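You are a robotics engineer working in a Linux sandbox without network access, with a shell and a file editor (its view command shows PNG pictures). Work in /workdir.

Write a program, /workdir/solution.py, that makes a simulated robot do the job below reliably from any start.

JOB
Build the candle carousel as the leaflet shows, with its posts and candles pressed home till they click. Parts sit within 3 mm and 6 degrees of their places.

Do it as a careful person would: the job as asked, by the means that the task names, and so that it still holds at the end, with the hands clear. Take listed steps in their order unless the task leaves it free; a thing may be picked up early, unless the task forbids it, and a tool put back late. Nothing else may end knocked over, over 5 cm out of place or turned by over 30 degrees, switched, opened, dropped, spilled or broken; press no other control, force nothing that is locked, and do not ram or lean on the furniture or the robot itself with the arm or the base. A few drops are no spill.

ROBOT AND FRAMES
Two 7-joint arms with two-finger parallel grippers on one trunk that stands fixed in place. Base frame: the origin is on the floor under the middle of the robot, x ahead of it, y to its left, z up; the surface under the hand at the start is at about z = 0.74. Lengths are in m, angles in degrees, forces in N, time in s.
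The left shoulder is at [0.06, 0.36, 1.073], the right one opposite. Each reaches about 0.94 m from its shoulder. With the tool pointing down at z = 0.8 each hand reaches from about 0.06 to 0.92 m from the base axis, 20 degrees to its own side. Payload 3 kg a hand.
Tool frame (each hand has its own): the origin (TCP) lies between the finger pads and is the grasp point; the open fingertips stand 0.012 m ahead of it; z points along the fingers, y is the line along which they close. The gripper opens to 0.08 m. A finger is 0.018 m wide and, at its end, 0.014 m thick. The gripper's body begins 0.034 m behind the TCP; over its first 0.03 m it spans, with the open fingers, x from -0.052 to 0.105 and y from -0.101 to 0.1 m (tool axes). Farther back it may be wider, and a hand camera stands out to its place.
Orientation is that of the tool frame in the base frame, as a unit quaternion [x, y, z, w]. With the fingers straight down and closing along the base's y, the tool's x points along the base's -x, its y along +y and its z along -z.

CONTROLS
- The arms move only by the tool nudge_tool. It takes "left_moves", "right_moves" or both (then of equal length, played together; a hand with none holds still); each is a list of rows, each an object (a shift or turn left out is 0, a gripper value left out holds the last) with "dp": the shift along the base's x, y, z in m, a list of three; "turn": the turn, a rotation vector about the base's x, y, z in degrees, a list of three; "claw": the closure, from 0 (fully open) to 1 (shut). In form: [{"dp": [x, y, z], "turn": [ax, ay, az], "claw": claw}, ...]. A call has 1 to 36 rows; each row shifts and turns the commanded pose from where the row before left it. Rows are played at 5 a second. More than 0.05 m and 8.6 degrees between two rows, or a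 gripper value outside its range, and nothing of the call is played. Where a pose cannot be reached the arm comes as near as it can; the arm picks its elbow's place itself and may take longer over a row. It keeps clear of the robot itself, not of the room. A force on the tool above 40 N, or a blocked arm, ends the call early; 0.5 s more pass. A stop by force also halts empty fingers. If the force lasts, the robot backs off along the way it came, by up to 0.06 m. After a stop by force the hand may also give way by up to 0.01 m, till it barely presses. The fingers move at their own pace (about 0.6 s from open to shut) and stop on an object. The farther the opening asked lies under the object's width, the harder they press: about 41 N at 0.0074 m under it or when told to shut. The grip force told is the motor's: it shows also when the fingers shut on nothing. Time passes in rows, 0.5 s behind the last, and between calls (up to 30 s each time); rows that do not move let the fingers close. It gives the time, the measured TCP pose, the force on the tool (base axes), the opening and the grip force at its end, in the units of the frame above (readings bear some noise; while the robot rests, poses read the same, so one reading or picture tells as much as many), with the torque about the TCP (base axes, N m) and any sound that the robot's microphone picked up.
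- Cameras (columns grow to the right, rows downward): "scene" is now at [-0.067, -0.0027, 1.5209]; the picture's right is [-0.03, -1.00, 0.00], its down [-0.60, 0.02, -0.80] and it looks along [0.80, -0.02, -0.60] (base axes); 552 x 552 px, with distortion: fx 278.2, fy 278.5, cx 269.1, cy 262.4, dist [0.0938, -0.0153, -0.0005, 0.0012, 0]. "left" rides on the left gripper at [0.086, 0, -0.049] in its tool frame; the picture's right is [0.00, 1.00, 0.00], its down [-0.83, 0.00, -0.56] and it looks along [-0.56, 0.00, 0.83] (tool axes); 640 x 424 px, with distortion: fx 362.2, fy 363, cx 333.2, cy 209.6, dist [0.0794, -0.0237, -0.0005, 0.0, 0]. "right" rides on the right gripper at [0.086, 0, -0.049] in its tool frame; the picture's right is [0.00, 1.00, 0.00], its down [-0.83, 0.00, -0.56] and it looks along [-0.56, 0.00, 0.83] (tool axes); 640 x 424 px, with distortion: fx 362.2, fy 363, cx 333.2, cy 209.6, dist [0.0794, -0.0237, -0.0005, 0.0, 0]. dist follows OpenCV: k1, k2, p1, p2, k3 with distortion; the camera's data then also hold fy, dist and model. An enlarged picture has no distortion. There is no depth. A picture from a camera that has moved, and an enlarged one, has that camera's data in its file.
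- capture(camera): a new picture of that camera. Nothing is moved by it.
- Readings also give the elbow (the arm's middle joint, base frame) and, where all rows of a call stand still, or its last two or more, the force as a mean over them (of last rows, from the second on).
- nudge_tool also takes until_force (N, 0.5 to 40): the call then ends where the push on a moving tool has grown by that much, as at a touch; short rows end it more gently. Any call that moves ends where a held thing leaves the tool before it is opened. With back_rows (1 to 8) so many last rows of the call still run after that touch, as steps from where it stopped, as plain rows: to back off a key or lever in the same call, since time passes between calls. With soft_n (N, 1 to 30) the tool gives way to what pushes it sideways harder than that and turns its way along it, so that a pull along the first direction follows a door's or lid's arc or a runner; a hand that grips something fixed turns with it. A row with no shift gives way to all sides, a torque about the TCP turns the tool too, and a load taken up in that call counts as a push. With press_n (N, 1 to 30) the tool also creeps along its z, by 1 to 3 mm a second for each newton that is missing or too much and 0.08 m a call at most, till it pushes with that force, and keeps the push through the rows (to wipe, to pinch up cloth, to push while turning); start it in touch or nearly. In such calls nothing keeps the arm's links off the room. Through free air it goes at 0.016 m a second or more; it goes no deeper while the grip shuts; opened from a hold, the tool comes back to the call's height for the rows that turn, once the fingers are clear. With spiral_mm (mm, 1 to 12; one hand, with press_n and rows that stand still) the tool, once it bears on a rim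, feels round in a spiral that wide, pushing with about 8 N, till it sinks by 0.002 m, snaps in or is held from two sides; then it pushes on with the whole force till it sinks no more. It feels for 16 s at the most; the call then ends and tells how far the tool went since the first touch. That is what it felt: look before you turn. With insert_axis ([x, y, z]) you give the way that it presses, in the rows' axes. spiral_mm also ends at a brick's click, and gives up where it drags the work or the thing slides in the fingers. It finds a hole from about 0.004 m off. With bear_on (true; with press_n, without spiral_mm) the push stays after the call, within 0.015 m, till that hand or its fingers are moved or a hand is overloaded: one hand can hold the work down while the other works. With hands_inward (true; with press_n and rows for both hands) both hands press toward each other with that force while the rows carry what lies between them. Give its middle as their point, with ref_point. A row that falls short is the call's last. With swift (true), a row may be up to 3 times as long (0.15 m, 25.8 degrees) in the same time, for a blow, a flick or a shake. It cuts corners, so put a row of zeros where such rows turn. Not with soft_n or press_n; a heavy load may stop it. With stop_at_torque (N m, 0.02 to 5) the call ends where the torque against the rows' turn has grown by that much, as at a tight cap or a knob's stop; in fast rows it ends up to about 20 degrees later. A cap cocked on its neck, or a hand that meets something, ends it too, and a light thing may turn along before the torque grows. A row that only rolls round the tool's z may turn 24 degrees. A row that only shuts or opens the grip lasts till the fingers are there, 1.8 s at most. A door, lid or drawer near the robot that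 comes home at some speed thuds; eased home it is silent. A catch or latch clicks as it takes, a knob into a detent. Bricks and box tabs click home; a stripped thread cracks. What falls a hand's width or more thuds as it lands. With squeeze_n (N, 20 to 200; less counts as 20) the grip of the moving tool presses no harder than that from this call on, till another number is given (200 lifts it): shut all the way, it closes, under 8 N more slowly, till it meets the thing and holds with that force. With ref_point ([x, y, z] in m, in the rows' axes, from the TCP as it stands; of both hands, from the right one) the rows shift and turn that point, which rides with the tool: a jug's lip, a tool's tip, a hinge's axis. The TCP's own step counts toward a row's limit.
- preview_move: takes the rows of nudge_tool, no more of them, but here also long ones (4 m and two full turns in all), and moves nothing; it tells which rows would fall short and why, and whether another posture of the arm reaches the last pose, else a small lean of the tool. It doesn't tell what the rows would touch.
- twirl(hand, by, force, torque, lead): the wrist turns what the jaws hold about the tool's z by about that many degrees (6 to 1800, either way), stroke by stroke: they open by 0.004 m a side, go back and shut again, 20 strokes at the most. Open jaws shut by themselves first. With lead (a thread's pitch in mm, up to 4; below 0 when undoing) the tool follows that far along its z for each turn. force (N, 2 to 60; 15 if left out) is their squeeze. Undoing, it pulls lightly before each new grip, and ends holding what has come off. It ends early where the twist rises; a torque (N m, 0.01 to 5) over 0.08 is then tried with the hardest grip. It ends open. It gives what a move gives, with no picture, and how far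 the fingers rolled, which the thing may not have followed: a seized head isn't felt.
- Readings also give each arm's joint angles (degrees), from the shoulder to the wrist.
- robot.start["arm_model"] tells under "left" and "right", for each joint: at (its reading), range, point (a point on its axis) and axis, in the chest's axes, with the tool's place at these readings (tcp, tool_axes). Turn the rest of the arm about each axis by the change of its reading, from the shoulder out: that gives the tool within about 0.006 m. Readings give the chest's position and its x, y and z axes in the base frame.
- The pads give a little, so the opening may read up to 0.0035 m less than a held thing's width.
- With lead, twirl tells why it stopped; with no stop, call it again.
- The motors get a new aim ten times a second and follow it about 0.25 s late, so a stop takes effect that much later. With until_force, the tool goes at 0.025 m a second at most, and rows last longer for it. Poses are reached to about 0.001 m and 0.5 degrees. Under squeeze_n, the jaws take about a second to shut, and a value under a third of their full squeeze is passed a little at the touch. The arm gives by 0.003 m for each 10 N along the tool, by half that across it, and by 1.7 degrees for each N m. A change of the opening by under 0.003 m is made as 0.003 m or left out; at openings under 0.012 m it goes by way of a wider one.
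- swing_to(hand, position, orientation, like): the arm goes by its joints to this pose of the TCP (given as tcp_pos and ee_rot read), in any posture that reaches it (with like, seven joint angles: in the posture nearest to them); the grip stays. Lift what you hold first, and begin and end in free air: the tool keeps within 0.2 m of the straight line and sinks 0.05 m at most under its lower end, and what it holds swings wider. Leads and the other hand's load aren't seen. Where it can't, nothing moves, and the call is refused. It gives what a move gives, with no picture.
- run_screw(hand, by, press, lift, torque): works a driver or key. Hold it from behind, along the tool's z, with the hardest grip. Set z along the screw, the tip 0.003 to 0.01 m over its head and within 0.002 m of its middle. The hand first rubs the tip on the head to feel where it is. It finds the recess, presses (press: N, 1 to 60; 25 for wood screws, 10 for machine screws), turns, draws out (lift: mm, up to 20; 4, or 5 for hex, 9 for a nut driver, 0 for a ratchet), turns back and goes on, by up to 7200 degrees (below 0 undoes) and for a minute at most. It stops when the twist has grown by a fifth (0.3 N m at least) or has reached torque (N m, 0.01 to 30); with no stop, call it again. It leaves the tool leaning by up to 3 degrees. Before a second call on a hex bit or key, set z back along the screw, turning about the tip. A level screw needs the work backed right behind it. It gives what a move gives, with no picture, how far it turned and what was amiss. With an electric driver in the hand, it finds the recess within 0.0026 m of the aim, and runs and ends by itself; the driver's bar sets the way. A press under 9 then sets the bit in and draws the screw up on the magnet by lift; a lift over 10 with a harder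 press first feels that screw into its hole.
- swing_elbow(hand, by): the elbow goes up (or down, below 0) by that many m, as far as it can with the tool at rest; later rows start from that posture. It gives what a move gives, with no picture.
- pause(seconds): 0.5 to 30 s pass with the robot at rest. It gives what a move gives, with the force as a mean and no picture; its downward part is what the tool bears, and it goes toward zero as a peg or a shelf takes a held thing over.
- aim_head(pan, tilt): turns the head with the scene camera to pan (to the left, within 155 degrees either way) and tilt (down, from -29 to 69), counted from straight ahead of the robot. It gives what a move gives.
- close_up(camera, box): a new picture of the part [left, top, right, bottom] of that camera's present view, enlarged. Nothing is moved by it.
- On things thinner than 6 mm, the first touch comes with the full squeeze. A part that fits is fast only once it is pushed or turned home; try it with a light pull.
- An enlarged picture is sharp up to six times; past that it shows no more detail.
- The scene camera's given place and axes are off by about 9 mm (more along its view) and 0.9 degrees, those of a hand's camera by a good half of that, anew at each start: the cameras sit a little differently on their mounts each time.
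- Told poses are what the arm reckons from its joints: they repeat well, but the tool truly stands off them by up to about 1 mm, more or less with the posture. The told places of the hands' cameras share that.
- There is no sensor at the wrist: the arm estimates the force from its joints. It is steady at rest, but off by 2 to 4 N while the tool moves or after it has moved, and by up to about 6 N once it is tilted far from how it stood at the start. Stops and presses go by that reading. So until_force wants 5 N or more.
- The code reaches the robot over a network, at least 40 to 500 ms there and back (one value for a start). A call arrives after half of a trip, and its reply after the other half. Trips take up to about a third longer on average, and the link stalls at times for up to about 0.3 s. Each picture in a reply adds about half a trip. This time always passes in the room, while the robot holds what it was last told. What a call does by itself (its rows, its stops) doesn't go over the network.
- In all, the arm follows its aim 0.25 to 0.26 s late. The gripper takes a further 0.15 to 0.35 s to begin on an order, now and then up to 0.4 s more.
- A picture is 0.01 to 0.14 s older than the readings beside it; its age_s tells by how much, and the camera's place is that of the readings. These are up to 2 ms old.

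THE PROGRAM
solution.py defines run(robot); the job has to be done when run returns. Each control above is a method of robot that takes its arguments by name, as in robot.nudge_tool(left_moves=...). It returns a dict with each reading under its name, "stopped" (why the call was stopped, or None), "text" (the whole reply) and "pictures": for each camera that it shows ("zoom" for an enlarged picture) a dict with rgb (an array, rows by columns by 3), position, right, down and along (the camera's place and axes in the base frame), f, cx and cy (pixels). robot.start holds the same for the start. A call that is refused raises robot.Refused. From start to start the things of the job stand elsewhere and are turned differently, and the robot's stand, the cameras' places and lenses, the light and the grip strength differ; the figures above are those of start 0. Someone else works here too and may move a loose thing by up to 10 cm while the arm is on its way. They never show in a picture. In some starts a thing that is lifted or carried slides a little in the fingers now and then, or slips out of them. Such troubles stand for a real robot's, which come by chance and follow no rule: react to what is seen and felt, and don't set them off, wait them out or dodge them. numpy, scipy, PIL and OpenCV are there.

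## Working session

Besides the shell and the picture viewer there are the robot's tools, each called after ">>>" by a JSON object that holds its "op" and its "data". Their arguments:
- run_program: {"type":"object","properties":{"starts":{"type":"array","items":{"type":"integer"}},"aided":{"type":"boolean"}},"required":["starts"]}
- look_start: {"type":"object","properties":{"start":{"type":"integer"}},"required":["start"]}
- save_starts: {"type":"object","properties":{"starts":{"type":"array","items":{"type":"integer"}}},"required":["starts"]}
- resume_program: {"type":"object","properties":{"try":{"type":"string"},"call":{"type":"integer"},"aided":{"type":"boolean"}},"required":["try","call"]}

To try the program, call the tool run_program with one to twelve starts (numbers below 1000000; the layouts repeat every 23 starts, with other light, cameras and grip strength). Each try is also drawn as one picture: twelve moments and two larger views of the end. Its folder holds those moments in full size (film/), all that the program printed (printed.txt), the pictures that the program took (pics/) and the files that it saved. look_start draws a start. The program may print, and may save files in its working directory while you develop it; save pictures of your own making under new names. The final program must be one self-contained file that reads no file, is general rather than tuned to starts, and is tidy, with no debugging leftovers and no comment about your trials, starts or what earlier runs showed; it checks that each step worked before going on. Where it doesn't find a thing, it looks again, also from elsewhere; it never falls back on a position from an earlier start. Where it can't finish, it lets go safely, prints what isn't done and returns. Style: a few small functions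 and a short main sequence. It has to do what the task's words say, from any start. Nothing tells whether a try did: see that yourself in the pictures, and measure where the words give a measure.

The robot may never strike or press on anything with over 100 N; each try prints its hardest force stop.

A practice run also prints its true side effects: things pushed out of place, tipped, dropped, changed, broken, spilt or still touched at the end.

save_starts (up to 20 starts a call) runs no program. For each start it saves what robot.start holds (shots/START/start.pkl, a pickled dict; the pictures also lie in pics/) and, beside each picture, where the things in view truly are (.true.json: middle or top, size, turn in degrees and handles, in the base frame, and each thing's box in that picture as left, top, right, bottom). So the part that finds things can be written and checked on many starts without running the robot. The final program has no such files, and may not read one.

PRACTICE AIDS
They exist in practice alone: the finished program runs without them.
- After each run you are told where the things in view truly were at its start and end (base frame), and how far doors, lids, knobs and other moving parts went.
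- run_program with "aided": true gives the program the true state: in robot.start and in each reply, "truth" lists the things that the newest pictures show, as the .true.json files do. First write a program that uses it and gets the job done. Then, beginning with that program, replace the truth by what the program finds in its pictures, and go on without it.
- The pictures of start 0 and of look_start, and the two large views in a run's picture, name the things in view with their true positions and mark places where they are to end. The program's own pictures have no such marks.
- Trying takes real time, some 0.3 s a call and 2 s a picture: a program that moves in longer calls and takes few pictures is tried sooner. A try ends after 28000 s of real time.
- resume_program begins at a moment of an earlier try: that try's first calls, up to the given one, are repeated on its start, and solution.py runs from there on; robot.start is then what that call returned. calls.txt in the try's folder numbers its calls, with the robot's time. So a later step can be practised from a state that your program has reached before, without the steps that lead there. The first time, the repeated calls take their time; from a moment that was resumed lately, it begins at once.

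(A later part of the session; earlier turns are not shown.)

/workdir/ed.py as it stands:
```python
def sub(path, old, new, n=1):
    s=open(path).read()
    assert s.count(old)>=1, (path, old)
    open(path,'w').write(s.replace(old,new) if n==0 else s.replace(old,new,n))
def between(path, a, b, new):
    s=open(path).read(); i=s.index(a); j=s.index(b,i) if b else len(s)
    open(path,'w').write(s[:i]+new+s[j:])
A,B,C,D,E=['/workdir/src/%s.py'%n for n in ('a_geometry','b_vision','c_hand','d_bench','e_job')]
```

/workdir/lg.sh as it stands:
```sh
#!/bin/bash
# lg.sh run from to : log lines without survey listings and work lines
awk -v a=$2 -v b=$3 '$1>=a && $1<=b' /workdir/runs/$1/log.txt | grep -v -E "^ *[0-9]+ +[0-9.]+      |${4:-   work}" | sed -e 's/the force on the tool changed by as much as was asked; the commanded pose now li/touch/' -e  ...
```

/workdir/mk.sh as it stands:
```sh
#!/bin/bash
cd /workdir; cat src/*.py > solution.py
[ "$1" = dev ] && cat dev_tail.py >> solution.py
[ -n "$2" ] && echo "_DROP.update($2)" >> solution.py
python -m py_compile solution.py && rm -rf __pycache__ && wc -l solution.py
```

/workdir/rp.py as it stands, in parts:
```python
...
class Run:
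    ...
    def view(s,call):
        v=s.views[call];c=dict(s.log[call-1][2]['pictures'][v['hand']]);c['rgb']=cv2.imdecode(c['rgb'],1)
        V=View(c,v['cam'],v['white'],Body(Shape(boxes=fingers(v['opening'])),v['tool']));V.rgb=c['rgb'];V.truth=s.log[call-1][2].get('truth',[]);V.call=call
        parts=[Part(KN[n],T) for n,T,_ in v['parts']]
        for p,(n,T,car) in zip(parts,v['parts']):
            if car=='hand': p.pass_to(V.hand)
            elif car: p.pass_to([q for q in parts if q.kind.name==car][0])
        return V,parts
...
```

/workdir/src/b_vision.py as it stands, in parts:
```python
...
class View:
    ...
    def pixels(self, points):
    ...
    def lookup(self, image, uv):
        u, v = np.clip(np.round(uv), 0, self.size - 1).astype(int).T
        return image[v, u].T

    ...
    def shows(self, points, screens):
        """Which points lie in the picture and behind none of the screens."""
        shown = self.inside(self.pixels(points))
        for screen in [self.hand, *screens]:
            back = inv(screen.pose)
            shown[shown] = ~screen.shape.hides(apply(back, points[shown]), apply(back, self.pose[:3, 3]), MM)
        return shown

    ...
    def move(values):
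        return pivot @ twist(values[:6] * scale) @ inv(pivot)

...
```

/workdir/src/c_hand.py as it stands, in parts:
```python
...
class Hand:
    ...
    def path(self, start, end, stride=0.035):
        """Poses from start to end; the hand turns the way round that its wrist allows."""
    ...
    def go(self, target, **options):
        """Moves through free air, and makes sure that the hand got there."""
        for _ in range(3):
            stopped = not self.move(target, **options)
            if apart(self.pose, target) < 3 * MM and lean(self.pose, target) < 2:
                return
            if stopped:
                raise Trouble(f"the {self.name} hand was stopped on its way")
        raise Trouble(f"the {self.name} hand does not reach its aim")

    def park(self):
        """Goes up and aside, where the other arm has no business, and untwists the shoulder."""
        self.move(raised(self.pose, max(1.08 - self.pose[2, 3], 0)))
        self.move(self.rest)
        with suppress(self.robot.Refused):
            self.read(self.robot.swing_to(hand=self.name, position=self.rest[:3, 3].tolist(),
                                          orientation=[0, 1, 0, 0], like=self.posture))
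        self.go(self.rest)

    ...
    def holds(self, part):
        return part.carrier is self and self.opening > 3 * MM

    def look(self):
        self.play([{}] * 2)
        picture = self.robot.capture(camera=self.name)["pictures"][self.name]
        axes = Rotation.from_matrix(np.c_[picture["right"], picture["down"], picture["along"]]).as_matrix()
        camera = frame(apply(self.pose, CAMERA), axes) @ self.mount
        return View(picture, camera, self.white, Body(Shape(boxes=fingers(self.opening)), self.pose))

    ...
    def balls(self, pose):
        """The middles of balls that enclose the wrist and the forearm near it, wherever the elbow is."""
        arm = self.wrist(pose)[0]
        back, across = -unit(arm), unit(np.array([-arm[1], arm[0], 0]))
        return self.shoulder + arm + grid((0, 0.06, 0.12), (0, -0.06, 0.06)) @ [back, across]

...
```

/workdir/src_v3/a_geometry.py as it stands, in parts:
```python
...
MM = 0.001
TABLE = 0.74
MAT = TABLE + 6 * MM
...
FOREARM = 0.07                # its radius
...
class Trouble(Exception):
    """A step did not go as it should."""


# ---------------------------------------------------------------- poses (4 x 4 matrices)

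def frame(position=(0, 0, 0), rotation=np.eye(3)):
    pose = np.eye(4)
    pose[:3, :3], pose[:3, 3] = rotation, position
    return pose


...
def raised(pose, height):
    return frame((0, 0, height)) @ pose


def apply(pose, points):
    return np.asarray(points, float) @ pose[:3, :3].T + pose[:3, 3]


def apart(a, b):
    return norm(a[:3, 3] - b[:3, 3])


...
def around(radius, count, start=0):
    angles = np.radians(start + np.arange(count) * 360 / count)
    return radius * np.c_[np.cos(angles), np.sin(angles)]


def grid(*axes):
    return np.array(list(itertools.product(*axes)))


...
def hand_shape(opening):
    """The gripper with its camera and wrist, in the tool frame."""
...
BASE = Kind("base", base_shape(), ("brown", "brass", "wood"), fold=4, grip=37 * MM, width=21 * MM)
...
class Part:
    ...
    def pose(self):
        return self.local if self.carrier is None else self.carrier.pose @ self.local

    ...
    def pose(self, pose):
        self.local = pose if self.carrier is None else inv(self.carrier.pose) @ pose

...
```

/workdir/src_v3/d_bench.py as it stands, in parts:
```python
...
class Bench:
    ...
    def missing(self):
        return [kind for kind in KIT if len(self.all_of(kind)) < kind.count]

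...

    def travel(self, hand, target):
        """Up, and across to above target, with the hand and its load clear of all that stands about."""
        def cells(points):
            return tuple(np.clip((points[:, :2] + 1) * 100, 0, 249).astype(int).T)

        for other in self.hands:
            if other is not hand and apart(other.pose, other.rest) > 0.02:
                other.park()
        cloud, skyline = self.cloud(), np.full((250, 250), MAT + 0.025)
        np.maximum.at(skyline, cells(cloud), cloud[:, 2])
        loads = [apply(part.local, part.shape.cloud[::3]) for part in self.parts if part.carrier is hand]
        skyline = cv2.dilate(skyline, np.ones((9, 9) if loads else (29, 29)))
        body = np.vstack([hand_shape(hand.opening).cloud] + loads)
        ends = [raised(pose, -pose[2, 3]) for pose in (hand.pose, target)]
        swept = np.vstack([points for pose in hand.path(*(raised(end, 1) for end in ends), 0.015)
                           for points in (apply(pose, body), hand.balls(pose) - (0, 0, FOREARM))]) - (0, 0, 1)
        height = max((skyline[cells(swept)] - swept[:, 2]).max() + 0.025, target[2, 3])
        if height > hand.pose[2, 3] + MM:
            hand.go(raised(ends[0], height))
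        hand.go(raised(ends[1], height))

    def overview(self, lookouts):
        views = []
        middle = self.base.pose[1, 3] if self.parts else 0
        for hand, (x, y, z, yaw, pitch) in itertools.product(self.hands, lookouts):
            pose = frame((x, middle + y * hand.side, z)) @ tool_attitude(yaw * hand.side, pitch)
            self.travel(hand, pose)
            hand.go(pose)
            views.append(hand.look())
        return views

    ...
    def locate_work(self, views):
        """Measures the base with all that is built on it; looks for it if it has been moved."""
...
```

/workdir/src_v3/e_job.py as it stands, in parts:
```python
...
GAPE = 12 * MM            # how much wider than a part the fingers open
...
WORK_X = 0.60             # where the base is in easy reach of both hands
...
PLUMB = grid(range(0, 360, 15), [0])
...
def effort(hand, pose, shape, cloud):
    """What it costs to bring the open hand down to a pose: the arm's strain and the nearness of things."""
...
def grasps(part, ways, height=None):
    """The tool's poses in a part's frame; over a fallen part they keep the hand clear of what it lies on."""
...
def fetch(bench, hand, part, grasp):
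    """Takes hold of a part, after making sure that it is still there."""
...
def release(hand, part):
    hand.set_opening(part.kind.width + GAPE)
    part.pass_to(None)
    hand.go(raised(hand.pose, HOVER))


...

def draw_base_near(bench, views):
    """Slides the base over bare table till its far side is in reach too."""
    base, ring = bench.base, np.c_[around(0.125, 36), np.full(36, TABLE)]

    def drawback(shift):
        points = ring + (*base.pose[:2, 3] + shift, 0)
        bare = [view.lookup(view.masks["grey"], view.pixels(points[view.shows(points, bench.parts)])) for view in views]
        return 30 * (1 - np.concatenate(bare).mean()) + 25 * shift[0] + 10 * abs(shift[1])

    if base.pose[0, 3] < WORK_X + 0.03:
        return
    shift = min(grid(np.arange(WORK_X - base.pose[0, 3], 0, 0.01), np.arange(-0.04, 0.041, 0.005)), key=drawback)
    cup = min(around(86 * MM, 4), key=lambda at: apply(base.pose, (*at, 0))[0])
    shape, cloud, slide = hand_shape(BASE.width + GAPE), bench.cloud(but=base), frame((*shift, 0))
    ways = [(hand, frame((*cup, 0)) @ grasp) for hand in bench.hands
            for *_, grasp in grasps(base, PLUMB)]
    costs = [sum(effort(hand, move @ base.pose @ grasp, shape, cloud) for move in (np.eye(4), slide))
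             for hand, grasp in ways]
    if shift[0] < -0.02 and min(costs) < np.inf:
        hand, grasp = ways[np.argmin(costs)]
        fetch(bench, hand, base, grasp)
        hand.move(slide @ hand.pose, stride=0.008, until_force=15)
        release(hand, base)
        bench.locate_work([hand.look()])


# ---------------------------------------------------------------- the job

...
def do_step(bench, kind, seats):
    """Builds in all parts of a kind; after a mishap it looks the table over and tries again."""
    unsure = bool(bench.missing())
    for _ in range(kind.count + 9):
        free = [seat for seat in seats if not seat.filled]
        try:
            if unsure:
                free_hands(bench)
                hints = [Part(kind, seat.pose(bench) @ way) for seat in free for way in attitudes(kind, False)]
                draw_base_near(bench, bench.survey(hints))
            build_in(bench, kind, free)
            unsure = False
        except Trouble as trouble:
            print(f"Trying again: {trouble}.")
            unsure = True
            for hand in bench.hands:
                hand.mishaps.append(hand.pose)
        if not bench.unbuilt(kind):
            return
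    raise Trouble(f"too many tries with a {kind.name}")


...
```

```bash
cd /workdir && cat > /tmp/e2.py <<'EOF'
from ed import *
sub(A,'''    """A step did not go as it should."""
''','''    """A step did not go as it should."""


class OutOfReach(Trouble):
    """An arm fell short of its aim."""
''')
sub(C,'raise Trouble(f"the {self.name} hand does not reach its aim")','raise OutOfReach(f"the {self.name} hand does not reach its aim")')
between(D,"    def travel(self, hand, target):","    def overview(self",'''    def safe_height(self, hand, target):
        """The height at which the hand and its load get to above target, clear of all that stands about."""
        def cells(points):
            return tuple(np.clip((points[:, :2] + 1) * 100, 0, 249).astype(int).T)

        cloud, skyline = self.cloud(), np.full((250, 250), MAT + 0.025)
        np.maximum.at(skyline, cells(cloud), cloud[:, 2])
        loads = [apply(part.local, part.shape.cloud[::3]) for part in self.parts if part.carrier is hand]
        skyline = cv2.dilate(skyline, np.ones((9, 9) if loads else (29, 29)))
        body = np.vstack([hand_shape(hand.opening).cloud] + loads)
        swept = np.vstack([points for pose in hand.path(at_height(hand.pose, 1), at_height(target, 1), 0.015)
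                           for points in (apply(pose, body), hand.balls(pose) - (0, 0, FOREARM))]) - (0, 0, 1)
        return max((skyline[cells(swept)] - swept[:, 2]).max() + 0.025, target[2, 3])

    def travel(self, hand, target):
        """Up, and across to above target; an arm that falls short gets there from its resting posture."""
        def cross_over():
            height = self.safe_height(hand, target)
            if height > hand.pose[2, 3] + MM:
                hand.go(at_height(hand.pose, height))
            hand.go(at_height(target, height))

        for other in self.hands:
            if other is not hand and apart(other.pose, other.rest) > 0.02:
                other.park()
        try:
            cross_over()
        except OutOfReach:
            hand.park()
            cross_over()

''')
sub(A,'''def apply(pose, points):''','''def at_height(pose, z):
    return raised(pose, z - pose[2, 3])


def apply(pose, points):''')
sub(C,"self.move(raised(self.pose, max(1.08 - self.pose[2, 3], 0)))","self.move(at_height(self.pose, max(self.pose[2, 3], 1.08)))")
between(E,"def draw_base_near(bench, views):","# ---------------------------------------------------------------- the job",'''def slide_base(bench, hand, grasp, shift):
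    """Draws the base along by a candle cup, easing some of its weight off the table."""
    fetch(bench, hand, bench.base, grasp)
    hand.move(raised(hand.pose, 2 * MM))
    goal = frame((*shift, 0)) @ hand.pose
    for _ in range(4):
        if hand.move(goal, stride=0.008, until_force=15) or not hand.holds(bench.base):
            break
    hand.move(raised(hand.pose, -2 * MM))
    release(hand, bench.base)
    bench.locate_work([hand.look()])


def draw_base_near(bench, views):
    """Slides the base over bare table till its far side is in reach too."""
    base, ring = bench.base, np.c_[around(0.125, 36), np.full(36, TABLE)]

    def drawback(shift):
        points = ring + (*base.pose[:2, 3] + shift, 0)
        bare = [view.lookup(view.masks["grey"], view.pixels(points[view.shows(points, bench.parts)])) for view in views]
        return 30 * (1 - np.concatenate(bare).mean()) + 25 * shift[0] + 10 * abs(shift[1])

    if base.pose[0, 3] < WORK_X + 0.03:
        return
    shift = min(grid(np.arange(WORK_X - base.pose[0, 3], 0, 0.01), np.arange(-0.04, 0.041, 0.005)), key=drawback)
    cup = min(around(86 * MM, 4), key=lambda at: apply(base.pose, (*at, 0))[0])
    shape, cloud, slide = hand_shape(BASE.width + GAPE), bench.cloud(but=base), frame((*shift, 0))
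    ways = [(hand, frame((*cup, 0)) @ grasp) for hand in bench.hands for *_, grasp in grasps(base, PLUMB)]
    costs = [sum(effort(hand, move @ base.pose @ grasp, shape, cloud) for move in (np.eye(4), slide))
             for hand, grasp in ways]
    if shift[0] < -0.02 and min(costs) < np.inf:
        slide_base(bench, *ways[np.argmin(costs)], shift)


''')
sub(E,"    unsure = bool(bench.missing())\n","    unsure = bench.missing() or bench.base.pose[0, 3] > WORK_X + 0.09\n")
EOF
PYTHONPATH=/workdir python /tmp/e2.py && cat t_plan.py && for r in runs/01[4-9]* runs/02*; do [ -f $r/log.pkl ] && python ev.py $(basename $r) 2>/dev/null | grep -E "==|MOVED" | awk '{ if ($1=="==") n=$2; else { s=$0; sub(/.*MOVED [a-z ]*\[/,"",s); sub(/\].*/,"",s); split(s,a," "); if (a[1]*a[1]+a[2]*a[2]>400) print n, $0 } }'; done
```

```text
from rp import *
import json,types
def fake(s):
    st=pickle.load(open(f'shots/{s}/start.pkl','rb'));T=json.load(open(f'shots/{s}/pics/000_scene.true.json'))['things']
    b=Bench(types.SimpleNamespace(start=st))
    for k in KIT:
        for t in T:
            if k.name in t['name']: b.parts.append(Part(k,frame((*t['centre'][:2],t['foot_top_z'][0]))@turned('z',t['yaw']+(45 if k is CROSS else 0))))
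    return b
for s in map(int,sys.argv[1:]):
    b=fake(s)
    if b.missing(): print(s,'missing',[k.name for k in b.missing()])
    x=max(.6,min(p.pose[0,3] for p in b.all_of(CANDLE))+.005);b.base.pose=frame((x-b.base.pose[0,3],0,0))@b.base.pose;out=[]
    for kind,seats in leaflet():
        while b.unbuilt(kind):
            try: h,p,g,q=choose(b,kind,[q for q in seats if not q.filled])
            except TypeError as e: out.append('!!'+kind.name);break
            tool=p.pose@g;c1=effort(h,tool,hand_shape(p.kind.width+GAPE),b.cloud(but=p));p.carrier=h;c2,pose=best_placing(b,h,p,q,g);p.carrier=None
            p.pose=pose@inv(g);p.pass_to(b.all_of(q.on)[0]);q.filled=True
            out.append('%s:%s%.0f %.0f+%.0f'%(p.kind.name[:3],h.name[0],180-lean(tool),c1,c2)+(' y%.0f'%(tool[1,3]*100) if tool[1,3]*h.side<0 else ''))
    print(s,' | '.join(out))
014_start2 71 ** MOVED carousel base [62. -6. 0.] now [782. -41. 758.] tilt 0
018_start6 84 ** MOVED carousel base [93. 16. 0.] now [830. 14. 758.] tilt 0
020_start5 94 ** MOVED slim candle [-68. -70. -3.] now [ 460. -458. 747.] tilt 90
```

```bash
cd /workdir && ./lg.sh 018_start6 77 150 | head -30; ./lg.sh 014_start2 60 130 | head -20; grep -h "base at" runs/02*/log.txt runs/019*/log.txt | cut -c1-80 | awk '{print $5,$6,$7}' | uniq -c
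```

```text
 81 149.2 survey 4 views 91s
 86 195.7 rest base moved [0.9 0.5 0.4] lean 0.0 0.09 vs truth [-91.8 -14.8 1.7]
 86 195.7 TROUBLE in fetch the base is not where it was
 86 195.7 TROUBLE in draw_base_near the base is not where it was
 110 237.6 survey 4 views 18s
 119 285.3 rest base moved [ 0.9 -0.4 -0.1] lean 0.2 0.90 vs truth [ 0.3 -0.2 1. ]
 122 290.8 fetched [830.4 13.8 740.5] lean 0.2 spin 4 vs truth [ 0.3 -0.2 1. ] w 20.4 local [-21.5 83.6 36.5] lean 179.8 spin -75
 127 301.8 base at [662.1 10.2 740.5] lean 0.3 spin 4
 127 301.8 CHOOSE 1s left turntable [725.8 200. 747. ] lean 0.2 spin 64 | tool [725.7 200. 775. ] lean 179.8 spin -131 | seat [ 0 0 24]
 133 314.3 rest turntable moved [-0.8 0.1 -0.8] lean 0.1 0.80 vs truth [1. 0.1 0.2]
 136 320.5 fetched [725. 200.1 746.2] lean 0.1 spin 64 vs truth [1. 0.1 0.2] w 20.7 local [ 0.5 0.1 28.6] lean 179.9 spin 165
 138 323.2 DROPPING turntable [742. 214.2 872.2] lean 2.0 spin 64
 139 324.5 -> ['heard: thud'] [0.7421, 0.2144, 0.9008] [-1.1, -0.4, -0.3] 0.05
 68 98.8 survey 4 views 100s
 71 142.2 ** MOVED carousel base [62. -6. 0.] now [782. -41. 758.] tilt 0 
 73 143.1 rest base moved [0.3 0.4 0.1] lean 0.0 0.06 vs truth [-62. 6.3 1.1]
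 73 143.1 TROUBLE in fetch the base is not where it was
 73 143.1 TROUBLE in draw_base_near the base is not where it was
 93 167.8 survey 4 views 5s
 98 189.5 rest base moved [ 0.3 -0.4 -0. ] lean 0.0 0.90 vs truth [-0.6 -0.1 1.1]
 101 194.1 fetched [781.4 -41.1 740.6] lean 0.0 spin -0 vs truth [ 0.4 -0.1 1.1] w 20.2 local [-22. -83. 37.8] lean 179.9 spin 75
 106 204.4 base at [611.8 -39. 740.2] lean 0.0 spin -1
 106 204.4 CHOOSE 1s left turntable [678.7 156.7 746.3] lean 0.2 spin 66 | tool [678.6 156.7 774.3] lean 179.8 spin -129 | seat [ 0 0 24]
 113 228.0 rest turntable moved [ 0.9 0. -0.5] lean 0.1 0.79 vs truth [ 0.6 -0.2 -0.2]
 116 232.4 fetched [679.6 156.8 745.8] lean 0.1 spin 66 vs truth [ 0.6 -0.2 -0.2] w 20.9 local [-0.4 0. 28.3] lean 179.9 spin 165
 120 236.8 held [-0.3 0.2 28.7] lean 179.9 spin 165 0.83 w 20.9 vs truth [ 0.3 0.1 -0.2] 0.1s
 123 244.0 held [-0.1 0.4 28.7] lean 179.9 spin 165 0.87 w 20.9 vs truth [ 0.2 0.3 -0.8] 0.1s
 123 244.0 aligned True [-0.5 0. 20.7] lean 0.3 spin -0 | tool [611.8 -38.5 812.9] lean 179.7 spin -91
 125 246.4 inserted True [ 0.2 -0.2 -0.3] lean 0.4 spin 0 [-0.8 1.4 4.5]
 130 250.7 rest turntable moved [0. 0. 0.1] lean 0.2 0.84 vs truth [-0.1 -0.5 -0.1]
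 130 250.7 DONE turntable
 130 250.7 CHOOSE 1s left fir [577.9 277.3 745.7] lean 0.1 spin -0 | tool [577.9 277.3 777.7] lean 179.9 spin -60 | seat [-15.5 26.8 6. ]
      1 [601.3 63.8 738.6]
      1 [601.1 63.6 739.
      1 [601. 63.8 739.1]
      1 [601.4 62.8 739.1]
      1 [601.7 61.2 739.
      1 [601.9 61.4 738.8]
      1 [601.8 61.2 738.9]
      1 [601.9 61.3 738.8]
      1 [600.8 64. 738.9]
      1 [600.6 63.9 739.
      1 [600.9 64. 738.9]
      1 [601. 63.9 738.7]
      1 [593.8 58.8 740.5]
      1 [593.5 57.2 738.
      1 [659.7 26.5 741.5]
      1 [659.9 25.3 740.2]
      1 [601.3 111.5 740.
      1 [600.5 112.2 740.
      1 [658.7 0. 740.5]
      1 [750.4 59.8 740.2]
      1 [748.9 59.3 740.5]
      1 [749. 59.4 740.3]
      1 [749.1 59.5 740.3]
      1 [749.1 59.4 740.2]
      1 [749.1 59.5 740.2]
      1 [749.1 59.5 740.4]
      1 [749.1 59.5 740.2]
      1 [749.1 59.6 740.2]
      1 [749.1 59.7 740.1]
      1 [609. 114.2 739.4]
      1 [607.3 114. 738.7]
      1 [600.3 61.8 739.9]
      1 [600.4 62.6 738.6]
      1 [600.2 62.7 738.8]
      1 [601. 64. 738.9]
      1 [601.1 63.7 739.
      1 [601. 63.7 739.
      1 [601.2 63.8 738.7]
      1 [601.1 63.7 738.8]
      1 [601.1 63.8 738.9]
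      1 [601.2 63.9 738.7]
      1 [601.1 63.8 738.9]
      1 [601.3 63.9 738.5]
      1 [601.2 63.8 738.9]
      1 [601.2 -5.3 738.9]
      1 [601.8 -5.9 739.3]
      1 [601.8 -5.7 739.3]
      1 [602.5 -6. 739.5]
      1 [602.3 -5.9 739.7]
      1 [602.2 -6. 739.6]
      1 [602.4 -6.1 739.6]
      1 [601.5 -6.3 739.7]
```

```bash
cd /workdir && ./mk.sh dev && python t_plan.py 0 1 2>&1 | tail -3
```

```text
1372 solution.py
0 tur:l0 1+1 | fir:l10 0+1 | fir:l10 2+1 | sno:l10 0+2 | pos:l10 1+1 | pos:l10 1+1 | pos:l10 1+1 | pos:l10 1+1 | cro:l0 0+1 | spi:l0 0+5 | can:l10 1+4 y-17 | can:r10 1+4 | can:l10 2+2 y-23 | can:r10 1+2 | van:r0 0+1
1 tur:l0 0+1 | fir:l10 6+1 | fir:l20 7+2 | sno:l0 0+1 | pos:l20 2+2 | pos:l20 2+2 | pos:l20 2+2 | pos:l20 2+2 | cro:l0 0+1 | spi:l0 0+5 | can:l10 2+5 y-17 | can:l20 3+2 y-23 | can:r10 1+4 | can:r10 1+2 | van:r0 1+1
```

>>> {"op": "run_program", "data": {"starts": [8,32,33,24,25,26], "aided": true}}

```text
start 8: the program ran to its end; ended at 830 s after 519 calls; force stops 0; side effects: none; picture: runs/024_start8/film.png
truly, at the start (base frame, m): carousel base middle [0.782, 0.058, 0.758], turned -90.0 degrees; carousel turntable middle [0.712, 0.24, 0.761], turned 96.0 degrees; wooden snowman middle [0.657, 0.364, 0.773], turned -113.0 degrees; wooden fir middle [0.806, 0.275, 0.773], turned -26.0 degrees; wooden fir middle [0.798, 0.222, 0.773], turned 12.0 degrees; top cross middle [0.751, 0.367, 0.758], turned -89.0 degrees; brass spindle middle [0.633, 0.229, 0.821], turned -86.0 degrees; vane wheel middle [0.811, -0.201, 0.769], turned 59.0 degrees; turned post middle [0.857, 0.432, 0.804], turned -86.0 degrees; turned post middle [0.861, 0.372, 0.804], turned -86.0 degrees; turned post middle [0.865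, 0.312, 0.804], turned -86.0 degrees; turned post middle [0.869, 0.253, 0.804], turned -86.0 degrees; slim candle middle [0.605, -0.126, 0.781], turned -89.0 degrees; slim candle middle [0.607, -0.186, 0.781], turned -89.0 degrees; slim candle middle [0.608, -0.246, 0.781], turned -89.0 degrees; slim candle middle [0.61, -0.306, 0.781], turned -89.0 degrees
truly, at the end (base frame, m): carousel base middle [0.66, 0.055, 0.758], turned -90.0 degrees; carousel turntable middle [0.66, 0.055, 0.779], turned 149.0 degrees; wooden snowman middle [0.675, 0.028, 0.797], turned -130.0 degrees; wooden fir middle [0.676, 0.082, 0.797], turned -174.0 degrees; wooden fir middle [0.63, 0.056, 0.797], turned -16.0 degrees; top cross middle [0.661, 0.055, 0.877], turned -90.0 degrees; brass spindle middle [0.661, 0.056, 0.851], turned -102.0 degrees; vane wheel middle [0.66, 0.056, 0.931], turned 90.0 degrees; turned post middle [0.614, 0.008, 0.819], turned -162.0 degrees; turned post middle [0.707, 0.009, 0.819], turned -101.0 degrees; turned post middle [0.613, 0.101, 0.819], turned -176.0 degrees; turned post middle [0.707, 0.102, 0.819], turned -176.0 degrees; slim candle middle [0.746, 0.056, 0.798], turned 150.0 degrees; slim candle middle [0.66, 0.141, 0.798], turned -133.0 degrees; slim candle middle [0.661, -0.031, 0.798], turned -120.0 degrees; slim candle middle [0.574, 0.054, 0.798], turned 169.0 degrees
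The carousel is built.

start 32: the program ran to its end; ended at 1068 s after 548 calls; force stops 0; side effects: none; picture: runs/024_start32/film.png
truly, at the start (base frame, m): carousel base middle [0.703, 0.112, 0.758], turned -94.0 degrees; carousel turntable middle [0.665, 0.308, 0.761], turned -90.0 degrees; wooden snowman middle [0.565, 0.49, 0.773], turned -90.0 degrees; wooden fir middle [0.565, 0.428, 0.773], turned -90.0 degrees; wooden fir middle [0.586, 0.361, 0.773], turned 147.0 degrees; top cross middle [0.713, 0.443, 0.758], turned 17.0 degrees; brass spindle middle [0.578, 0.292, 0.821], turned -90.0 degrees; vane wheel middle [0.751, -0.196, 0.77], turned -157.0 degrees; turned post middle [0.815, 0.48, 0.804], turned -90.0 degrees; turned post middle [0.815, 0.42, 0.804], turned -90.0 degrees; turned post middle [0.815, 0.36, 0.804], turned -90.0 degrees; turned post middle [0.815, 0.3, 0.804], turned -90.0 degrees; slim candle middle [0.565, -0.07, 0.781], turned -90.0 degrees; slim candle middle [0.565, -0.13, 0.781], turned -90.0 degrees; slim candle middle [0.565, -0.19, 0.781], turned -90.0 degrees; slim candle middle [0.565, -0.25, 0.781], turned -90.0 degrees
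truly, at the end (base frame, m): carousel base middle [0.611, 0.118, 0.758], turned -85.0 degrees; carousel turntable middle [0.611, 0.118, 0.779], turned -39.0 degrees; wooden snowman middle [0.6, 0.147, 0.797], turned -158.0 degrees; wooden fir middle [0.592, 0.094, 0.797], turned -176.0 degrees; wooden fir middle [0.642, 0.113, 0.797], turned 93.0 degrees; top cross middle [0.611, 0.119, 0.877], turned 5.0 degrees; brass spindle middle [0.611, 0.119, 0.851], turned -85.0 degrees; vane wheel middle [0.612, 0.12, 0.931], turned -159.0 degrees; turned post middle [0.662, 0.076, 0.819], turned 156.0 degrees; turned post middle [0.56, 0.16, 0.819], turned -6.0 degrees; turned post middle [0.569, 0.067, 0.819], turned -146.0 degrees; turned post middle [0.653, 0.169, 0.819], turned 167.0 degrees; slim candle middle [0.696, 0.126, 0.798], turned -142.0 degrees; slim candle middle [0.603, 0.204, 0.798], turned -73.0 degrees; slim candle middle [0.619, 0.033, 0.798], turned -129.0 degrees; slim candle middle [0.525, 0.11, 0.798], turned 153.0 degrees
Trying again: the fingers missed the base.
The carousel is built.

start 33: the program ran to its end; ended at 986 s after 589 calls; force stops 0; side effects: none; picture: runs/024_start33/film.png
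truly, at the start (base frame, m): carousel base middle [0.68, 0.059, 0.758], turned -92.0 degrees; carousel turntable middle [0.653, 0.253, 0.761], turned 102.0 degrees; wooden snowman middle [0.553, 0.423, 0.773], turned -55.0 degrees; wooden fir middle [0.538, 0.378, 0.773], turned -89.0 degrees; wooden fir middle [0.562, 0.32, 0.773], turned -63.0 degrees; top cross middle [0.663, 0.402, 0.758], turned -89.0 degrees; brass spindle middle [0.554, 0.242, 0.821], turned -89.0 degrees; vane wheel middle [0.644, -0.227, 0.769], turned -95.0 degrees; turned post middle [0.787, 0.435, 0.804], turned -89.0 degrees; turned post middle [0.788, 0.375, 0.804], turned -89.0 degrees; turned post middle [0.79, 0.315, 0.804], turned -89.0 degrees; turned post middle [0.791, 0.255, 0.804], turned -89.0 degrees; slim candle middle [0.514, -0.118, 0.781], turned -92.0 degrees; slim candle middle [0.513, -0.178, 0.781], turned -92.0 degrees; slim candle middle [0.511, -0.238, 0.781], turned -92.0 degrees; slim candle middle [0.509, -0.298, 0.781], turned -92.0 degrees
truly, at the end (base frame, m): carousel base middle [0.604, 0.076, 0.758], turned -92.0 degrees; carousel turntable middle [0.604, 0.075, 0.779], turned 45.0 degrees; wooden snowman middle [0.612, 0.105, 0.797], turned -161.0 degrees; wooden fir middle [0.626, 0.054, 0.797], turned 165.0 degrees; wooden fir middle [0.574, 0.068, 0.797], turned -109.0 degrees; top cross middle [0.604, 0.075, 0.877], turned -92.0 degrees; vane wheel middle [0.604, 0.076, 0.931], turned -137.0 degrees; turned post middle [0.556, 0.03, 0.819], turned -105.0 degrees; turned post middle [0.558, 0.124, 0.819], turned -78.0 degrees; turned post middle [0.652, 0.121, 0.819], turned -151.0 degrees; slim candle middle [0.518, 0.078, 0.798], turned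 131.0 degrees; slim candle middle [0.606, 0.162, 0.798], turned -125.0 degrees; slim candle middle [0.601, -0.01, 0.798], turned -140.0 degrees
Trying again: the fingers missed the base.
Trying again: the right hand was stopped on its way.
The carousel is built.

start 24: the program ran to its end; ended at 1063 s after 643 calls; force stops 0; side effects: carousel post3 is still touched; picture: runs/024_start24/film.png
truly, at the start (base frame, m): carousel base middle [0.77, 0.015, 0.758], turned -90.0 degrees; carousel turntable middle [0.733, 0.202, 0.761], turned -7.0 degrees; wooden snowman middle [0.705, 0.286, 0.773], turned -149.0 degrees; wooden fir middle [0.811, 0.331, 0.773], turned -89.0 degrees; wooden fir middle [0.825, 0.388, 0.773], turned 71.0 degrees; top cross middle [0.721, 0.384, 0.758], turned 93.0 degrees; brass spindle middle [0.628, 0.192, 0.821], turned -90.0 degrees; vane wheel middle [0.783, -0.233, 0.769], turned -61.0 degrees; turned post middle [0.865, 0.38, 0.804], turned -90.0 degrees; turned post middle [0.865, 0.32, 0.804], turned -90.0 degrees; turned post middle [0.865, 0.26, 0.804], turned -90.0 degrees; turned post middle [0.865, 0.2, 0.804], turned -90.0 degrees; slim candle middle [0.615, -0.17, 0.781], turned -90.0 degrees; slim candle middle [0.615, -0.23, 0.781], turned -90.0 degrees; slim candle middle [0.615, -0.29, 0.781], turned -90.0 degrees; slim candle middle [0.615, -0.35, 0.781], turned -90.0 degrees
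truly, at the end (base frame, m): carousel base middle [0.66, 0.013, 0.758], turned -90.0 degrees; carousel turntable middle [0.661, 0.013, 0.779], turned -74.0 degrees; wooden snowman middle [0.668, 0.043, 0.797], turned -141.0 degrees; wooden fir middle [0.683, -0.008, 0.797], turned -117.0 degrees; wooden fir middle [0.631, 0.004, 0.797], turned -34.0 degrees; top cross middle [0.72, 0.381, 0.758], turned 92.0 degrees; brass spindle middle [0.623, 0.193, 0.821], turned -91.0 degrees; vane wheel middle [0.783, -0.233, 0.769], turned -61.0 degrees; turned post middle [0.614, -0.034, 0.819], turned -163.0 degrees; turned post middle [0.707, -0.033, 0.819], turned -163.0 degrees; turned post middle [0.613, 0.06, 0.819], turned -178.0 degrees; turned post middle [0.417, 0.577, 0.974], turned 13.0 degrees; slim candle middle [0.615, -0.17, 0.781], turned -90.0 degrees; slim candle middle [0.615, -0.23, 0.781], turned -90.0 degrees; slim candle middle [0.615, -0.29, 0.781], turned -90.0 degrees; slim candle middle [0.615, -0.35, 0.781], turned -90.0 degrees
Trying again: the left hand was stopped on its way.
Trying again: the left hand was stopped on its way.
Trying again: the left hand does not reach its aim.
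Trying again: the left hand does not reach its aim.
Trying again: the fingers met something on their way to the post.
Trying again: the left hand does not reach its aim.
Trying again: the fingers met something on their way to the post.
Trying again: the left hand does not reach its aim.
Trying again: the left hand does not reach its aim.
Trying again: the left hand does not reach its aim.
Stopped: too many tries with a post. Not in place: 1 x post, 1 x cross, 1 x spindle, 4 x candle, 1 x vane wheel.

start 25: the program ran to its end; ended at 1119 s after 644 calls; force stops 0; side effects: none; picture: runs/024_start25/film.png
truly, at the start (base frame, m): carousel base middle [0.72, -0.035, 0.758], turned -90.0 degrees; carousel turntable middle [0.679, 0.157, 0.761], turned 36.0 degrees; wooden snowman middle [0.599, 0.34, 0.773], turned -114.0 degrees; wooden fir middle [0.578, 0.278, 0.773], turned 1.0 degrees; wooden fir middle [0.585, 0.179, 0.773], turned 90.0 degrees; top cross middle [0.703, 0.325, 0.758], turned 9.0 degrees; brass spindle middle [0.578, 0.142, 0.821], turned -90.0 degrees; vane wheel middle [0.736, -0.283, 0.769], turned -167.0 degrees; turned post middle [0.815, 0.33, 0.804], turned -90.0 degrees; turned post middle [0.815, 0.27, 0.804], turned -90.0 degrees; turned post middle [0.815, 0.21, 0.804], turned -90.0 degrees; turned post middle [0.815, 0.15, 0.804], turned -90.0 degrees; slim candle middle [0.557, -0.219, 0.781], turned -91.0 degrees; slim candle middle [0.555, -0.278, 0.781], turned -91.0 degrees; slim candle middle [0.554, -0.338, 0.781], turned -91.0 degrees; slim candle middle [0.553, -0.398, 0.781], turned -91.0 degrees
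truly, at the end (base frame, m): carousel base middle [0.613, -0.037, 0.758], turned -89.0 degrees; carousel turntable middle [0.613, -0.037, 0.779], turned -53.0 degrees; wooden snowman middle [0.609, -0.007, 0.797], turned -167.0 degrees; wooden fir middle [0.641, -0.049, 0.797], turned 97.0 degrees; wooden fir middle [0.588, -0.056, 0.797], turned -98.0 degrees; top cross middle [0.613, -0.038, 0.877], turned 1.0 degrees; vane wheel middle [0.612, -0.039, 0.931], turned 166.0 degrees; turned post middle [0.567, -0.085, 0.819], turned -179.0 degrees; turned post middle [0.565, 0.009, 0.819], turned -179.0 degrees; turned post middle [0.659, 0.01, 0.819], turned 165.0 degrees; slim candle middle [0.611, 0.049, 0.798], turned -123.0 degrees; slim candle middle [0.614, -0.123, 0.798], turned -94.0 degrees; slim candle middle [0.527, -0.039, 0.798], turned 167.0 degrees
Trying again: the turntable is not where it was.
Trying again: the right hand was stopped on its way.
Trying again: the base is not where it was.
The carousel is built.

start 26: the program ran to its end; ended at 878 s after 531 calls; force stops 0; side effects: none; picture: runs/024_start26/film.png
truly, at the start (base frame, m): carousel base middle [0.659, -0.042, 0.758], turned -90.0 degrees; carousel turntable middle [0.615, 0.158, 0.761], turned -90.0 degrees; wooden snowman middle [0.71, 0.344, 0.773], turned 167.0 degrees; wooden fir middle [0.515, 0.278, 0.773], turned -90.0 degrees; wooden fir middle [0.527, 0.193, 0.773], turned 109.0 degrees; top cross middle [0.615, 0.316, 0.758], turned 79.0 degrees; brass spindle middle [0.528, 0.142, 0.821], turned -90.0 degrees; vane wheel middle [0.705, -0.284, 0.769], turned -170.0 degrees; turned post middle [0.765, 0.33, 0.804], turned -90.0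 degrees; turned post middle [0.765, 0.27, 0.804], turned -90.0 degrees; turned post middle [0.765, 0.21, 0.804], turned -90.0 degrees; turned post middle [0.765, 0.15, 0.804], turned -90.0 degrees; slim candle middle [0.508, -0.212, 0.781], turned -91.0 degrees; slim candle middle [0.506, -0.272, 0.781], turned -91.0 degrees; slim candle middle [0.505, -0.332, 0.781], turned -91.0 degrees; slim candle middle [0.503, -0.392, 0.781], turned -91.0 degrees
truly, at the end (base frame, m): carousel base middle [0.601, -0.039, 0.758], turned -91.0 degrees; carousel turntable middle [0.602, -0.039, 0.779], turned -46.0 degrees; wooden snowman middle [0.594, -0.009, 0.797], turned 137.0 degrees; wooden fir middle [0.631, -0.047, 0.797], turned -75.0 degrees; wooden fir middle [0.579, -0.06, 0.797], turned -69.0 degrees; top cross middle [0.602, -0.039, 0.877], turned -1.0 degrees; brass spindle middle [0.601, -0.039, 0.851], turned -91.0 degrees; vane wheel middle [0.601, -0.039, 0.931], turned -136.0 degrees; turned post middle [0.647, -0.086, 0.819], turned -166.0 degrees; turned post middle [0.554, -0.085, 0.819], turned -166.0 degrees; turned post middle [0.649, 0.007, 0.819], turned -122.0 degrees; turned post middle [0.555, 0.009, 0.819], turned -92.0 degrees; slim candle middle [0.515, -0.037, 0.798], turned -3.0 degrees; slim candle middle [0.603, 0.047, 0.798], turned -124.0 degrees; slim candle middle [0.6, -0.125, 0.798], turned -106.0 degrees; slim candle middle [0.687, -0.04, 0.798], turned -35.0 degrees
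The carousel is built.
```

```bash
cd /workdir && python ev.py 024_start24 024_start32 024_start33 024_start25 024_start26 024_start8 2>&1 | grep -v -E "MOVED (carousel turntable|wooden fir|brass spindle) \[ ?-?[0-3]\. +-?[0-3]\. +-?[0-3]\.\]" | cut -c1-150; grep -h calibrated runs/024*/log.txt | cut -c1-150
```

```text
== 024_start24
100 ** SLID carousel base [-1.1 -0. 3. ] tilt 0->0 z 758 w 20.2
182 ** FELL wooden snowman [ 8.1 60.9 -173.6] now [694. 223. 773.] tilt 0
182 -> stopped in row 4 (left hand): the held thing left the tool; the commanded pose is now the measured one ['he
182 TROUBLE in put the left hand was stopped on its way
331 ** FELL turned post [ 2.5 35. -154.2] now [771. 149. 754.] tilt 87
331 TROUBLE in put the left hand was stopped on its way
366 ** MOVED top cross [-1. -3. 0.] now [720. 381. 758.] tilt 0
366 ** MOVED brass spindle [-5. 1. 0.] now [623. 193. 821.] tilt 4
369 ** SLID turned post [-0.1 -0.2 0.4] tilt 87->90 z 910 w 14.7
407 TROUBLE in fetch the left hand does not reach its aim
446 TROUBLE in fetch the left hand does not reach its aim
486 TROUBLE in fetch the fingers met something on their way to the post
525 TROUBLE in fetch the left hand does not reach its aim
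566 TROUBLE in fetch the fingers met something on their way to the post
611 ** SLID turned post [ 0.5 0.3 -0.8] tilt 90->65 z 967 w 15.0
614 TROUBLE in inspect the left hand does not reach its aim
638 END cpu 273
== 024_start32
89 ** MOVED carousel base [18. -2. 1.] now [721. 110. 759.] tilt 0
90 ** MOVED carousel base [35. -4. -1.] now [756. 106. 758.] tilt 0
91 TROUBLE in fetch the fingers missed the base
131 ** SLID carousel base [11.2 6. 3. ] tilt 0->0 z 759 w 20.6
177 ** FELL carousel turntable [-0.8 -0.7 17.4] now [611. 117. 780.] tilt 5
198 ** SLID carousel turntable [ 0.5 -1.2 -1.8] tilt 0->0 z 779 w 19.6
199 ** SLID carousel turntable [ 5.6 1.5 -15.6] tilt 0->6 z 780 w 19.6
200 ** MOVED wooden fir [-4. 1. -3.] now [592. 94. 797.] tilt 0
223 ** SLID carousel base [-0. 0.9 -2.6] tilt 0->0 z 758 w 23.0
224 ** SLID carousel base [ 2.9 -0.7 -13.7] tilt 0->0 z 758 w 23.0
375 ** SLID brass spindle [-0.6 0.3 -0.5] tilt 3->0 z 990 w 15.0
450 ** SLID slim candle [0.9 2.1 0.2] tilt 0->0 z 798 w 13.8
548 END cpu 187
== 024_start33
86 ** MOVED carousel base [23. 5. 0.] now [703. 64. 758.] tilt 0
87 ** MOVED carousel base [58. 13. 0.] now [761. 77. 758.] tilt 0
88 TROUBLE in fetch the fingers missed the base
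128 ** SLID carousel base [-2.3 0. 2.8] tilt 0->0 z 758 w 20.2
175 ** SLID carousel turntable [ 0.1 -0. -2.3] tilt 0->0 z 779 w 19.7
176 ** FELL carousel turntable [-1.6 0.5 15.8] now [604. 75. 779.] tilt 3
384 ** SLID brass spindle [-0.5 -0.7 0.2] tilt 3->0 z 973 w 15.0
534 ** FELL vane wheel [ 2.1 -3.2 -95.3] now [ 646. -230. 769.] tilt 0
534 TROUBLE in put the right hand was stopped on its way
589 END cpu 193
== 024_start25
98 ** SLID carousel base [-1.5 0.7 1.8] tilt 0->0 z 758 w 20.2
107 ** MOVED carousel turntable [50. 37. 0.] now [729. 194. 761.] tilt 0
108 ** MOVED carousel turntable [5. 3. 0.] now [734. 197. 761.] tilt 0
109 TROUBLE in fetch the turntable is not where it was
194 ** SLID carousel turntable [ 0.9 0.1 -2.1] tilt 0->0 z 779 w 19.8
195 ** SLID carousel turntable [ 5.1 0.2 -14.9] tilt 0->4 z 780 w 19.8
216 ** SLID carousel base [ 0.2 0.7 -2.1] tilt 0->0 z 758 w 23.0
217 ** SLID carousel base [ 2.7 -0.1 -14.3] tilt 0->0 z 758 w 23.0
377 ** SLID brass spindle [ 0.6 -0.5 0.1] tilt 3->0 z 990 w 15.0
518 ** FELL slim candle [ 0.3 0.7 -126.3] now [ 556. -278. 781.] tilt 1
518 TROUBLE in put the right hand was stopped on its way
591 TROUBLE in locate_work the base is not where it was
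644 END cpu 219
== 024_start26
142 ** SLID wooden fir [ 0.4 -0.9 0.9] tilt 0->3 z 796 w 19.4
164 ** SLID carousel turntable [ 5.8 0.9 -16.2] tilt 0->3 z 779 w 19.4
240 inserted False [ 0.6 0.5 11.5] lean 0.1 spin 0
342 ** SLID brass spindle [-0.8 -0. 0.8] tilt 3->0 z 989 w 14.8
531 END cpu 177
== 024_start8
175 ** SLID carousel turntable [-0.6 -0.3 -2.4] tilt 0->0 z 779 w 19.4
176 ** MOVED wooden fir [1. 4. 3.] now [631. 61. 800.] tilt 6
176 ** FELL carousel turntable [-0.7 1.1 16.5] now [661. 58. 780.] tilt 6
223 inserted False [ 0.5 0.5 12.6] lean 0.2 spin 0
345 ** SLID brass spindle [0.7 0.8 0.1] tilt 3->0 z 990 w 14.7
519 END cpu 179
  39   69.1 calibrated left [ 2.8 -0.5 -2. ] [-1.6  1.8  4.9] [769.9  15.  739.9] lean 0.0 spin 0 vs truth [-0.1 -0.   0.4]
  62  109.7 calibrated right [ 1.9 -2.1 -2.3] [-1.   3.5  1.2] [769.7  14.7 739.9] lean 0.0 spin -0 vs truth [-0.3 -0.3  0.4]
  37   72.0 calibrated left [-0.2 -5.  -2.3] [ 0.5 -3.   0.4] [719.7 -35.5 739.7] lean 0.0 spin -0 vs truth [-0.3 -0.5  0.2]
  60  114.5 calibrated right [-0.   4.4  7.7] [-4.8  2.7 -1.4] [720.4 -35.5 740.7] lean 0.0 spin 0 vs truth [ 0.4 -0.5  1.2]
  36   69.7 calibrated left [ 2.3 -1.1  0.3] [-2.2  3.4 -1.9] [659.1 -42.7 740.1] lean 0.0 spin -0 vs truth [ 0.1 -0.8  0.6]
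  56  105.2 calibrated right [ 5.  -1.5  7. ] [3.9 2.3 0.6] [659.2 -41.6 740. ] lean 0.0 spin -0 vs truth [0.2 0.4 0.5]
  39   80.2 calibrated left [ -4.3   1.  -10.4] [ 1.  -4.9 -0.3] [703.  111.5 740.3] lean 0.0 spin 86 vs truth [-0.  -0.5  0.8]
  59  123.3 calibrated right [-2.6  1.9 -7.4] [-2.   0.9 -1.1] [702.4 111.4 739.6] lean 0.0 spin 86 vs truth [-0.6 -0.6  0.1]
  36   69.8 calibrated left [-3.  -1.9  0.6] [-4.4  0.5  2.1] [679.8  59.2 739.4] lean 0.0 spin -2 vs truth [-0.2  0.2 -0.1]
  56  105.4 calibrated right [-2.8  3.  -8. ] [ 5.5  0.9 -0.8] [680.2  59.6 740. ] lean 0.0 spin -2 vs truth [0.2 0.6 0.5]
  39   70.7 calibrated left [-0.5 -0.1  4.9] [ 0.3  6.8 -1.3] [782.9  58.1 740.3] lean 0.0 spin -0 vs truth [0.9 0.1 0.8]
  62  110.9 calibrated right [ 5.5 -0.  -9.3] [-2.4  2.3  0. ] [782.4  57.6 739.8] lean 0.0 spin -0 vs truth [ 0.4 -0.4  0.3]
```

```bash
cd /workdir && ./lg.sh 024_start24 225 643 "   work|aligned True|held|rest " | head -120
```

```text
 226 410.8 inserted True [ 0.1 0. -1.2] lean 0.2 spin 0
 230 413.9 DONE snowman
 230 413.9 CHOOSE 1s left post [864.2 380. 746.1] lean 0.2 spin -0 | tool [864.4 380.2 834.1] lean 160.1 spin -30 | seat [-46.7 -46.7 20. ]
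 239 428.2 fetched [864.8 379.6 746. ] lean 0.0 spin 0 vs truth [-0.2 0.7 -0.5] w 15.7 local [29.2 0.3 82.3] lean 160.3 spin -28
 248 442.9 -> row 1 (left hand): touch [] [0.6147, -0.0331, 0.8489] [0.5, 0.5, 0.5] 0.0157
 248 442.9 inserted True [0.4 0.7 1.5] lean 0.1 spin 0
 251 445.2 -> ['heard: snap'] [0.6144, -0.0332, 0.8476] [-5.6, 3.4, 17.4] 0.0157
 252 445.9 pressed True
 256 449.1 DONE post
 256 449.1 CHOOSE 1s left post [865.4 320.1 745.6] lean 0.1 spin 0 | tool [865.6 320.2 833.6] lean 160.0 spin -30 | seat [ 46.7 -46.7 20. ]
 265 462.4 fetched [864.7 319.7 746. ] lean 0.0 spin 0 vs truth [-0.3 0.8 -0.5] w 15.7 local [29.8 0.1 82.4] lean 160.2 spin -28
 283 483.4 -> row 1 (left hand): touch [] [0.7076, -0.0332, 0.8492] [-0.8, -0.5, 1.8] 0.0157
 283 483.4 inserted True [0.3 0.5 1.3] lean 0.3 spin -0
 288 487.3 -> ['heard: snap'] [0.7087, -0.0331, 0.8479] [-7.6, 2.8, 24.7] 0.0157
 289 488.2 pressed True
 293 491.3 DONE post
 293 491.3 CHOOSE 0s left post [864.3 259.2 745.7] lean 0.0 spin 0 | tool [864.3 259.2 833.7] lean 160.0 spin -30 | seat [-46.7 46.7 20. ]
 302 504.2 fetched [864.5 259.8 745.9] lean 0.0 spin 0 vs truth [-0.5 -0.2 -0.6] w 15.7 local [30.2 -0.3 83. ] lean 160.0 spin -29
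 311 519.0 -> row 1 (left hand): touch [] [0.6134, 0.0603, 0.8495] [-0.6, 1.4, 1.4] 0.0157
 311 519.0 inserted True [ 0.3 -0.3 1.2] lean 0.3 spin -0
 315 522.2 -> ['heard: snap'] [0.6146, 0.0596, 0.8482] [-6.3, 2.8, 21.9] 0.0157
 316 523.0 pressed True
 320 526.1 DONE post
 320 526.1 CHOOSE 0s left post [865.4 200.1 745.3] lean 0.2 spin -0 | tool [865.7 200.2 833.3] lean 160.2 spin -15 | seat [46.7 46.7 20. ]
 329 539.7 fetched [864.5 199.7 745.8] lean 0.0 spin 0 vs truth [-0.5 0.7 -0.7] w 15.7 local [29.7 0.6 82.4] lean 159.9 spin -14
 331 543.1 TROUBLE in put the left hand was stopped on its way
 354 571.7 survey 4 views 87s
 354 571.7 base at [660.6 13.4 739.5] lean 0.1 spin 0
 354 571.7 CHOOSE none
 354 571.7 DETOUR 5s left post [802.2 99. 750.5] lean 86.8 spin 120 | tool [778.7 139.3 754.3] lean 176.8 spin -60 | to [637.7 329.1 756.2] lean 90.0 spin 120
 366 625.2 fetched [801.5 99.9 750.6] lean 86.6 spin 121 vs truth [-1.5 0.1 0. ] w 14.7 local [-45.6 -1. 4.7] lean 90.1 spin -180
 370 638.1 -> row 5 (left hand): touch [] [0.6153, 0.3685, 0.7609] [-0.3, 0.4, 1.1] 0.0147
 393 668.9 survey 4 views 3s
 393 668.9 CHOOSE 0s left post [639.4 329.6 757.2] lean 90.0 spin 120 | tool [594.9 405.5 763.1] lean 130.0 spin 120 | seat [46.7 46.7 20. ]
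 407 691.9 TROUBLE in fetch the left hand does not reach its aim
 434 736.8 survey 4 views 3s
 434 736.8 base at [660.4 13.4 739.7] lean 0.1 spin 0
 434 736.8 CHOOSE 0s left post [639.1 329.1 757.8] lean 90.2 spin 120 | tool [594.7 405. 763.2] lean 129.8 spin 120 | seat [46.7 46.7 20. ]
 446 759.5 TROUBLE in fetch the left hand does not reach its aim
 473 803.5 survey 4 views 3s
 473 803.5 base at [660.4 13.4 739.8] lean 0.1 spin 0
 473 803.5 CHOOSE 0s left post [639.7 329.5 756.8] lean 90.0 spin 120 | tool [595.2 405.4 762.7] lean 130.0 spin 120 | seat [46.7 46.7 20. ]
 486 828.2 TROUBLE in fetch the fingers met something on their way to the post
 513 871.3 survey 4 views 3s
 513 871.3 base at [660.6 13.4 739.6] lean 0.1 spin 0
 513 871.3 CHOOSE 0s left post [639.7 329.4 757. ] lean 90.2 spin 120 | tool [595.4 405.4 762.5] lean 129.8 spin 120 | seat [46.7 46.7 20. ]
 525 895.6 TROUBLE in fetch the left hand does not reach its aim
 553 936.0 survey 4 views 3s
 553 936.0 base at [660.6 13.5 739.8] lean 0.1 spin 0
 553 936.0 CHOOSE 0s left post [639.4 329.2 757.6] lean 90.0 spin 120 | tool [595. 405.2 763.5] lean 130.0 spin 120 | seat [46.7 46.7 20. ]
 566 960.7 TROUBLE in fetch the fingers met something on their way to the post
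 593 1007.3 survey 4 views 3s
 593 1007.3 base at [660.3 13.5 739.6] lean 0.1 spin 0
 593 1007.3 CHOOSE 0s left post [639.4 329.2 757.3] lean 90.0 spin 120 | tool [594.9 405.2 763.1] lean 130.0 spin 120 | seat [46.7 46.7 20. ]
 606 1034.1 fetched [639.9 329.5 756.7] lean 89.9 spin 120 vs truth [0.6 0.1 0.8] w 15.0 local [52.7 -0.4 71.1] lean 139.6 spin -0
 614 1044.4 TROUBLE in inspect the left hand does not reach its aim
 614 1044.4 TROUBLE in put the left hand does not reach its aim
 638 1063.2 END cpu 273
```

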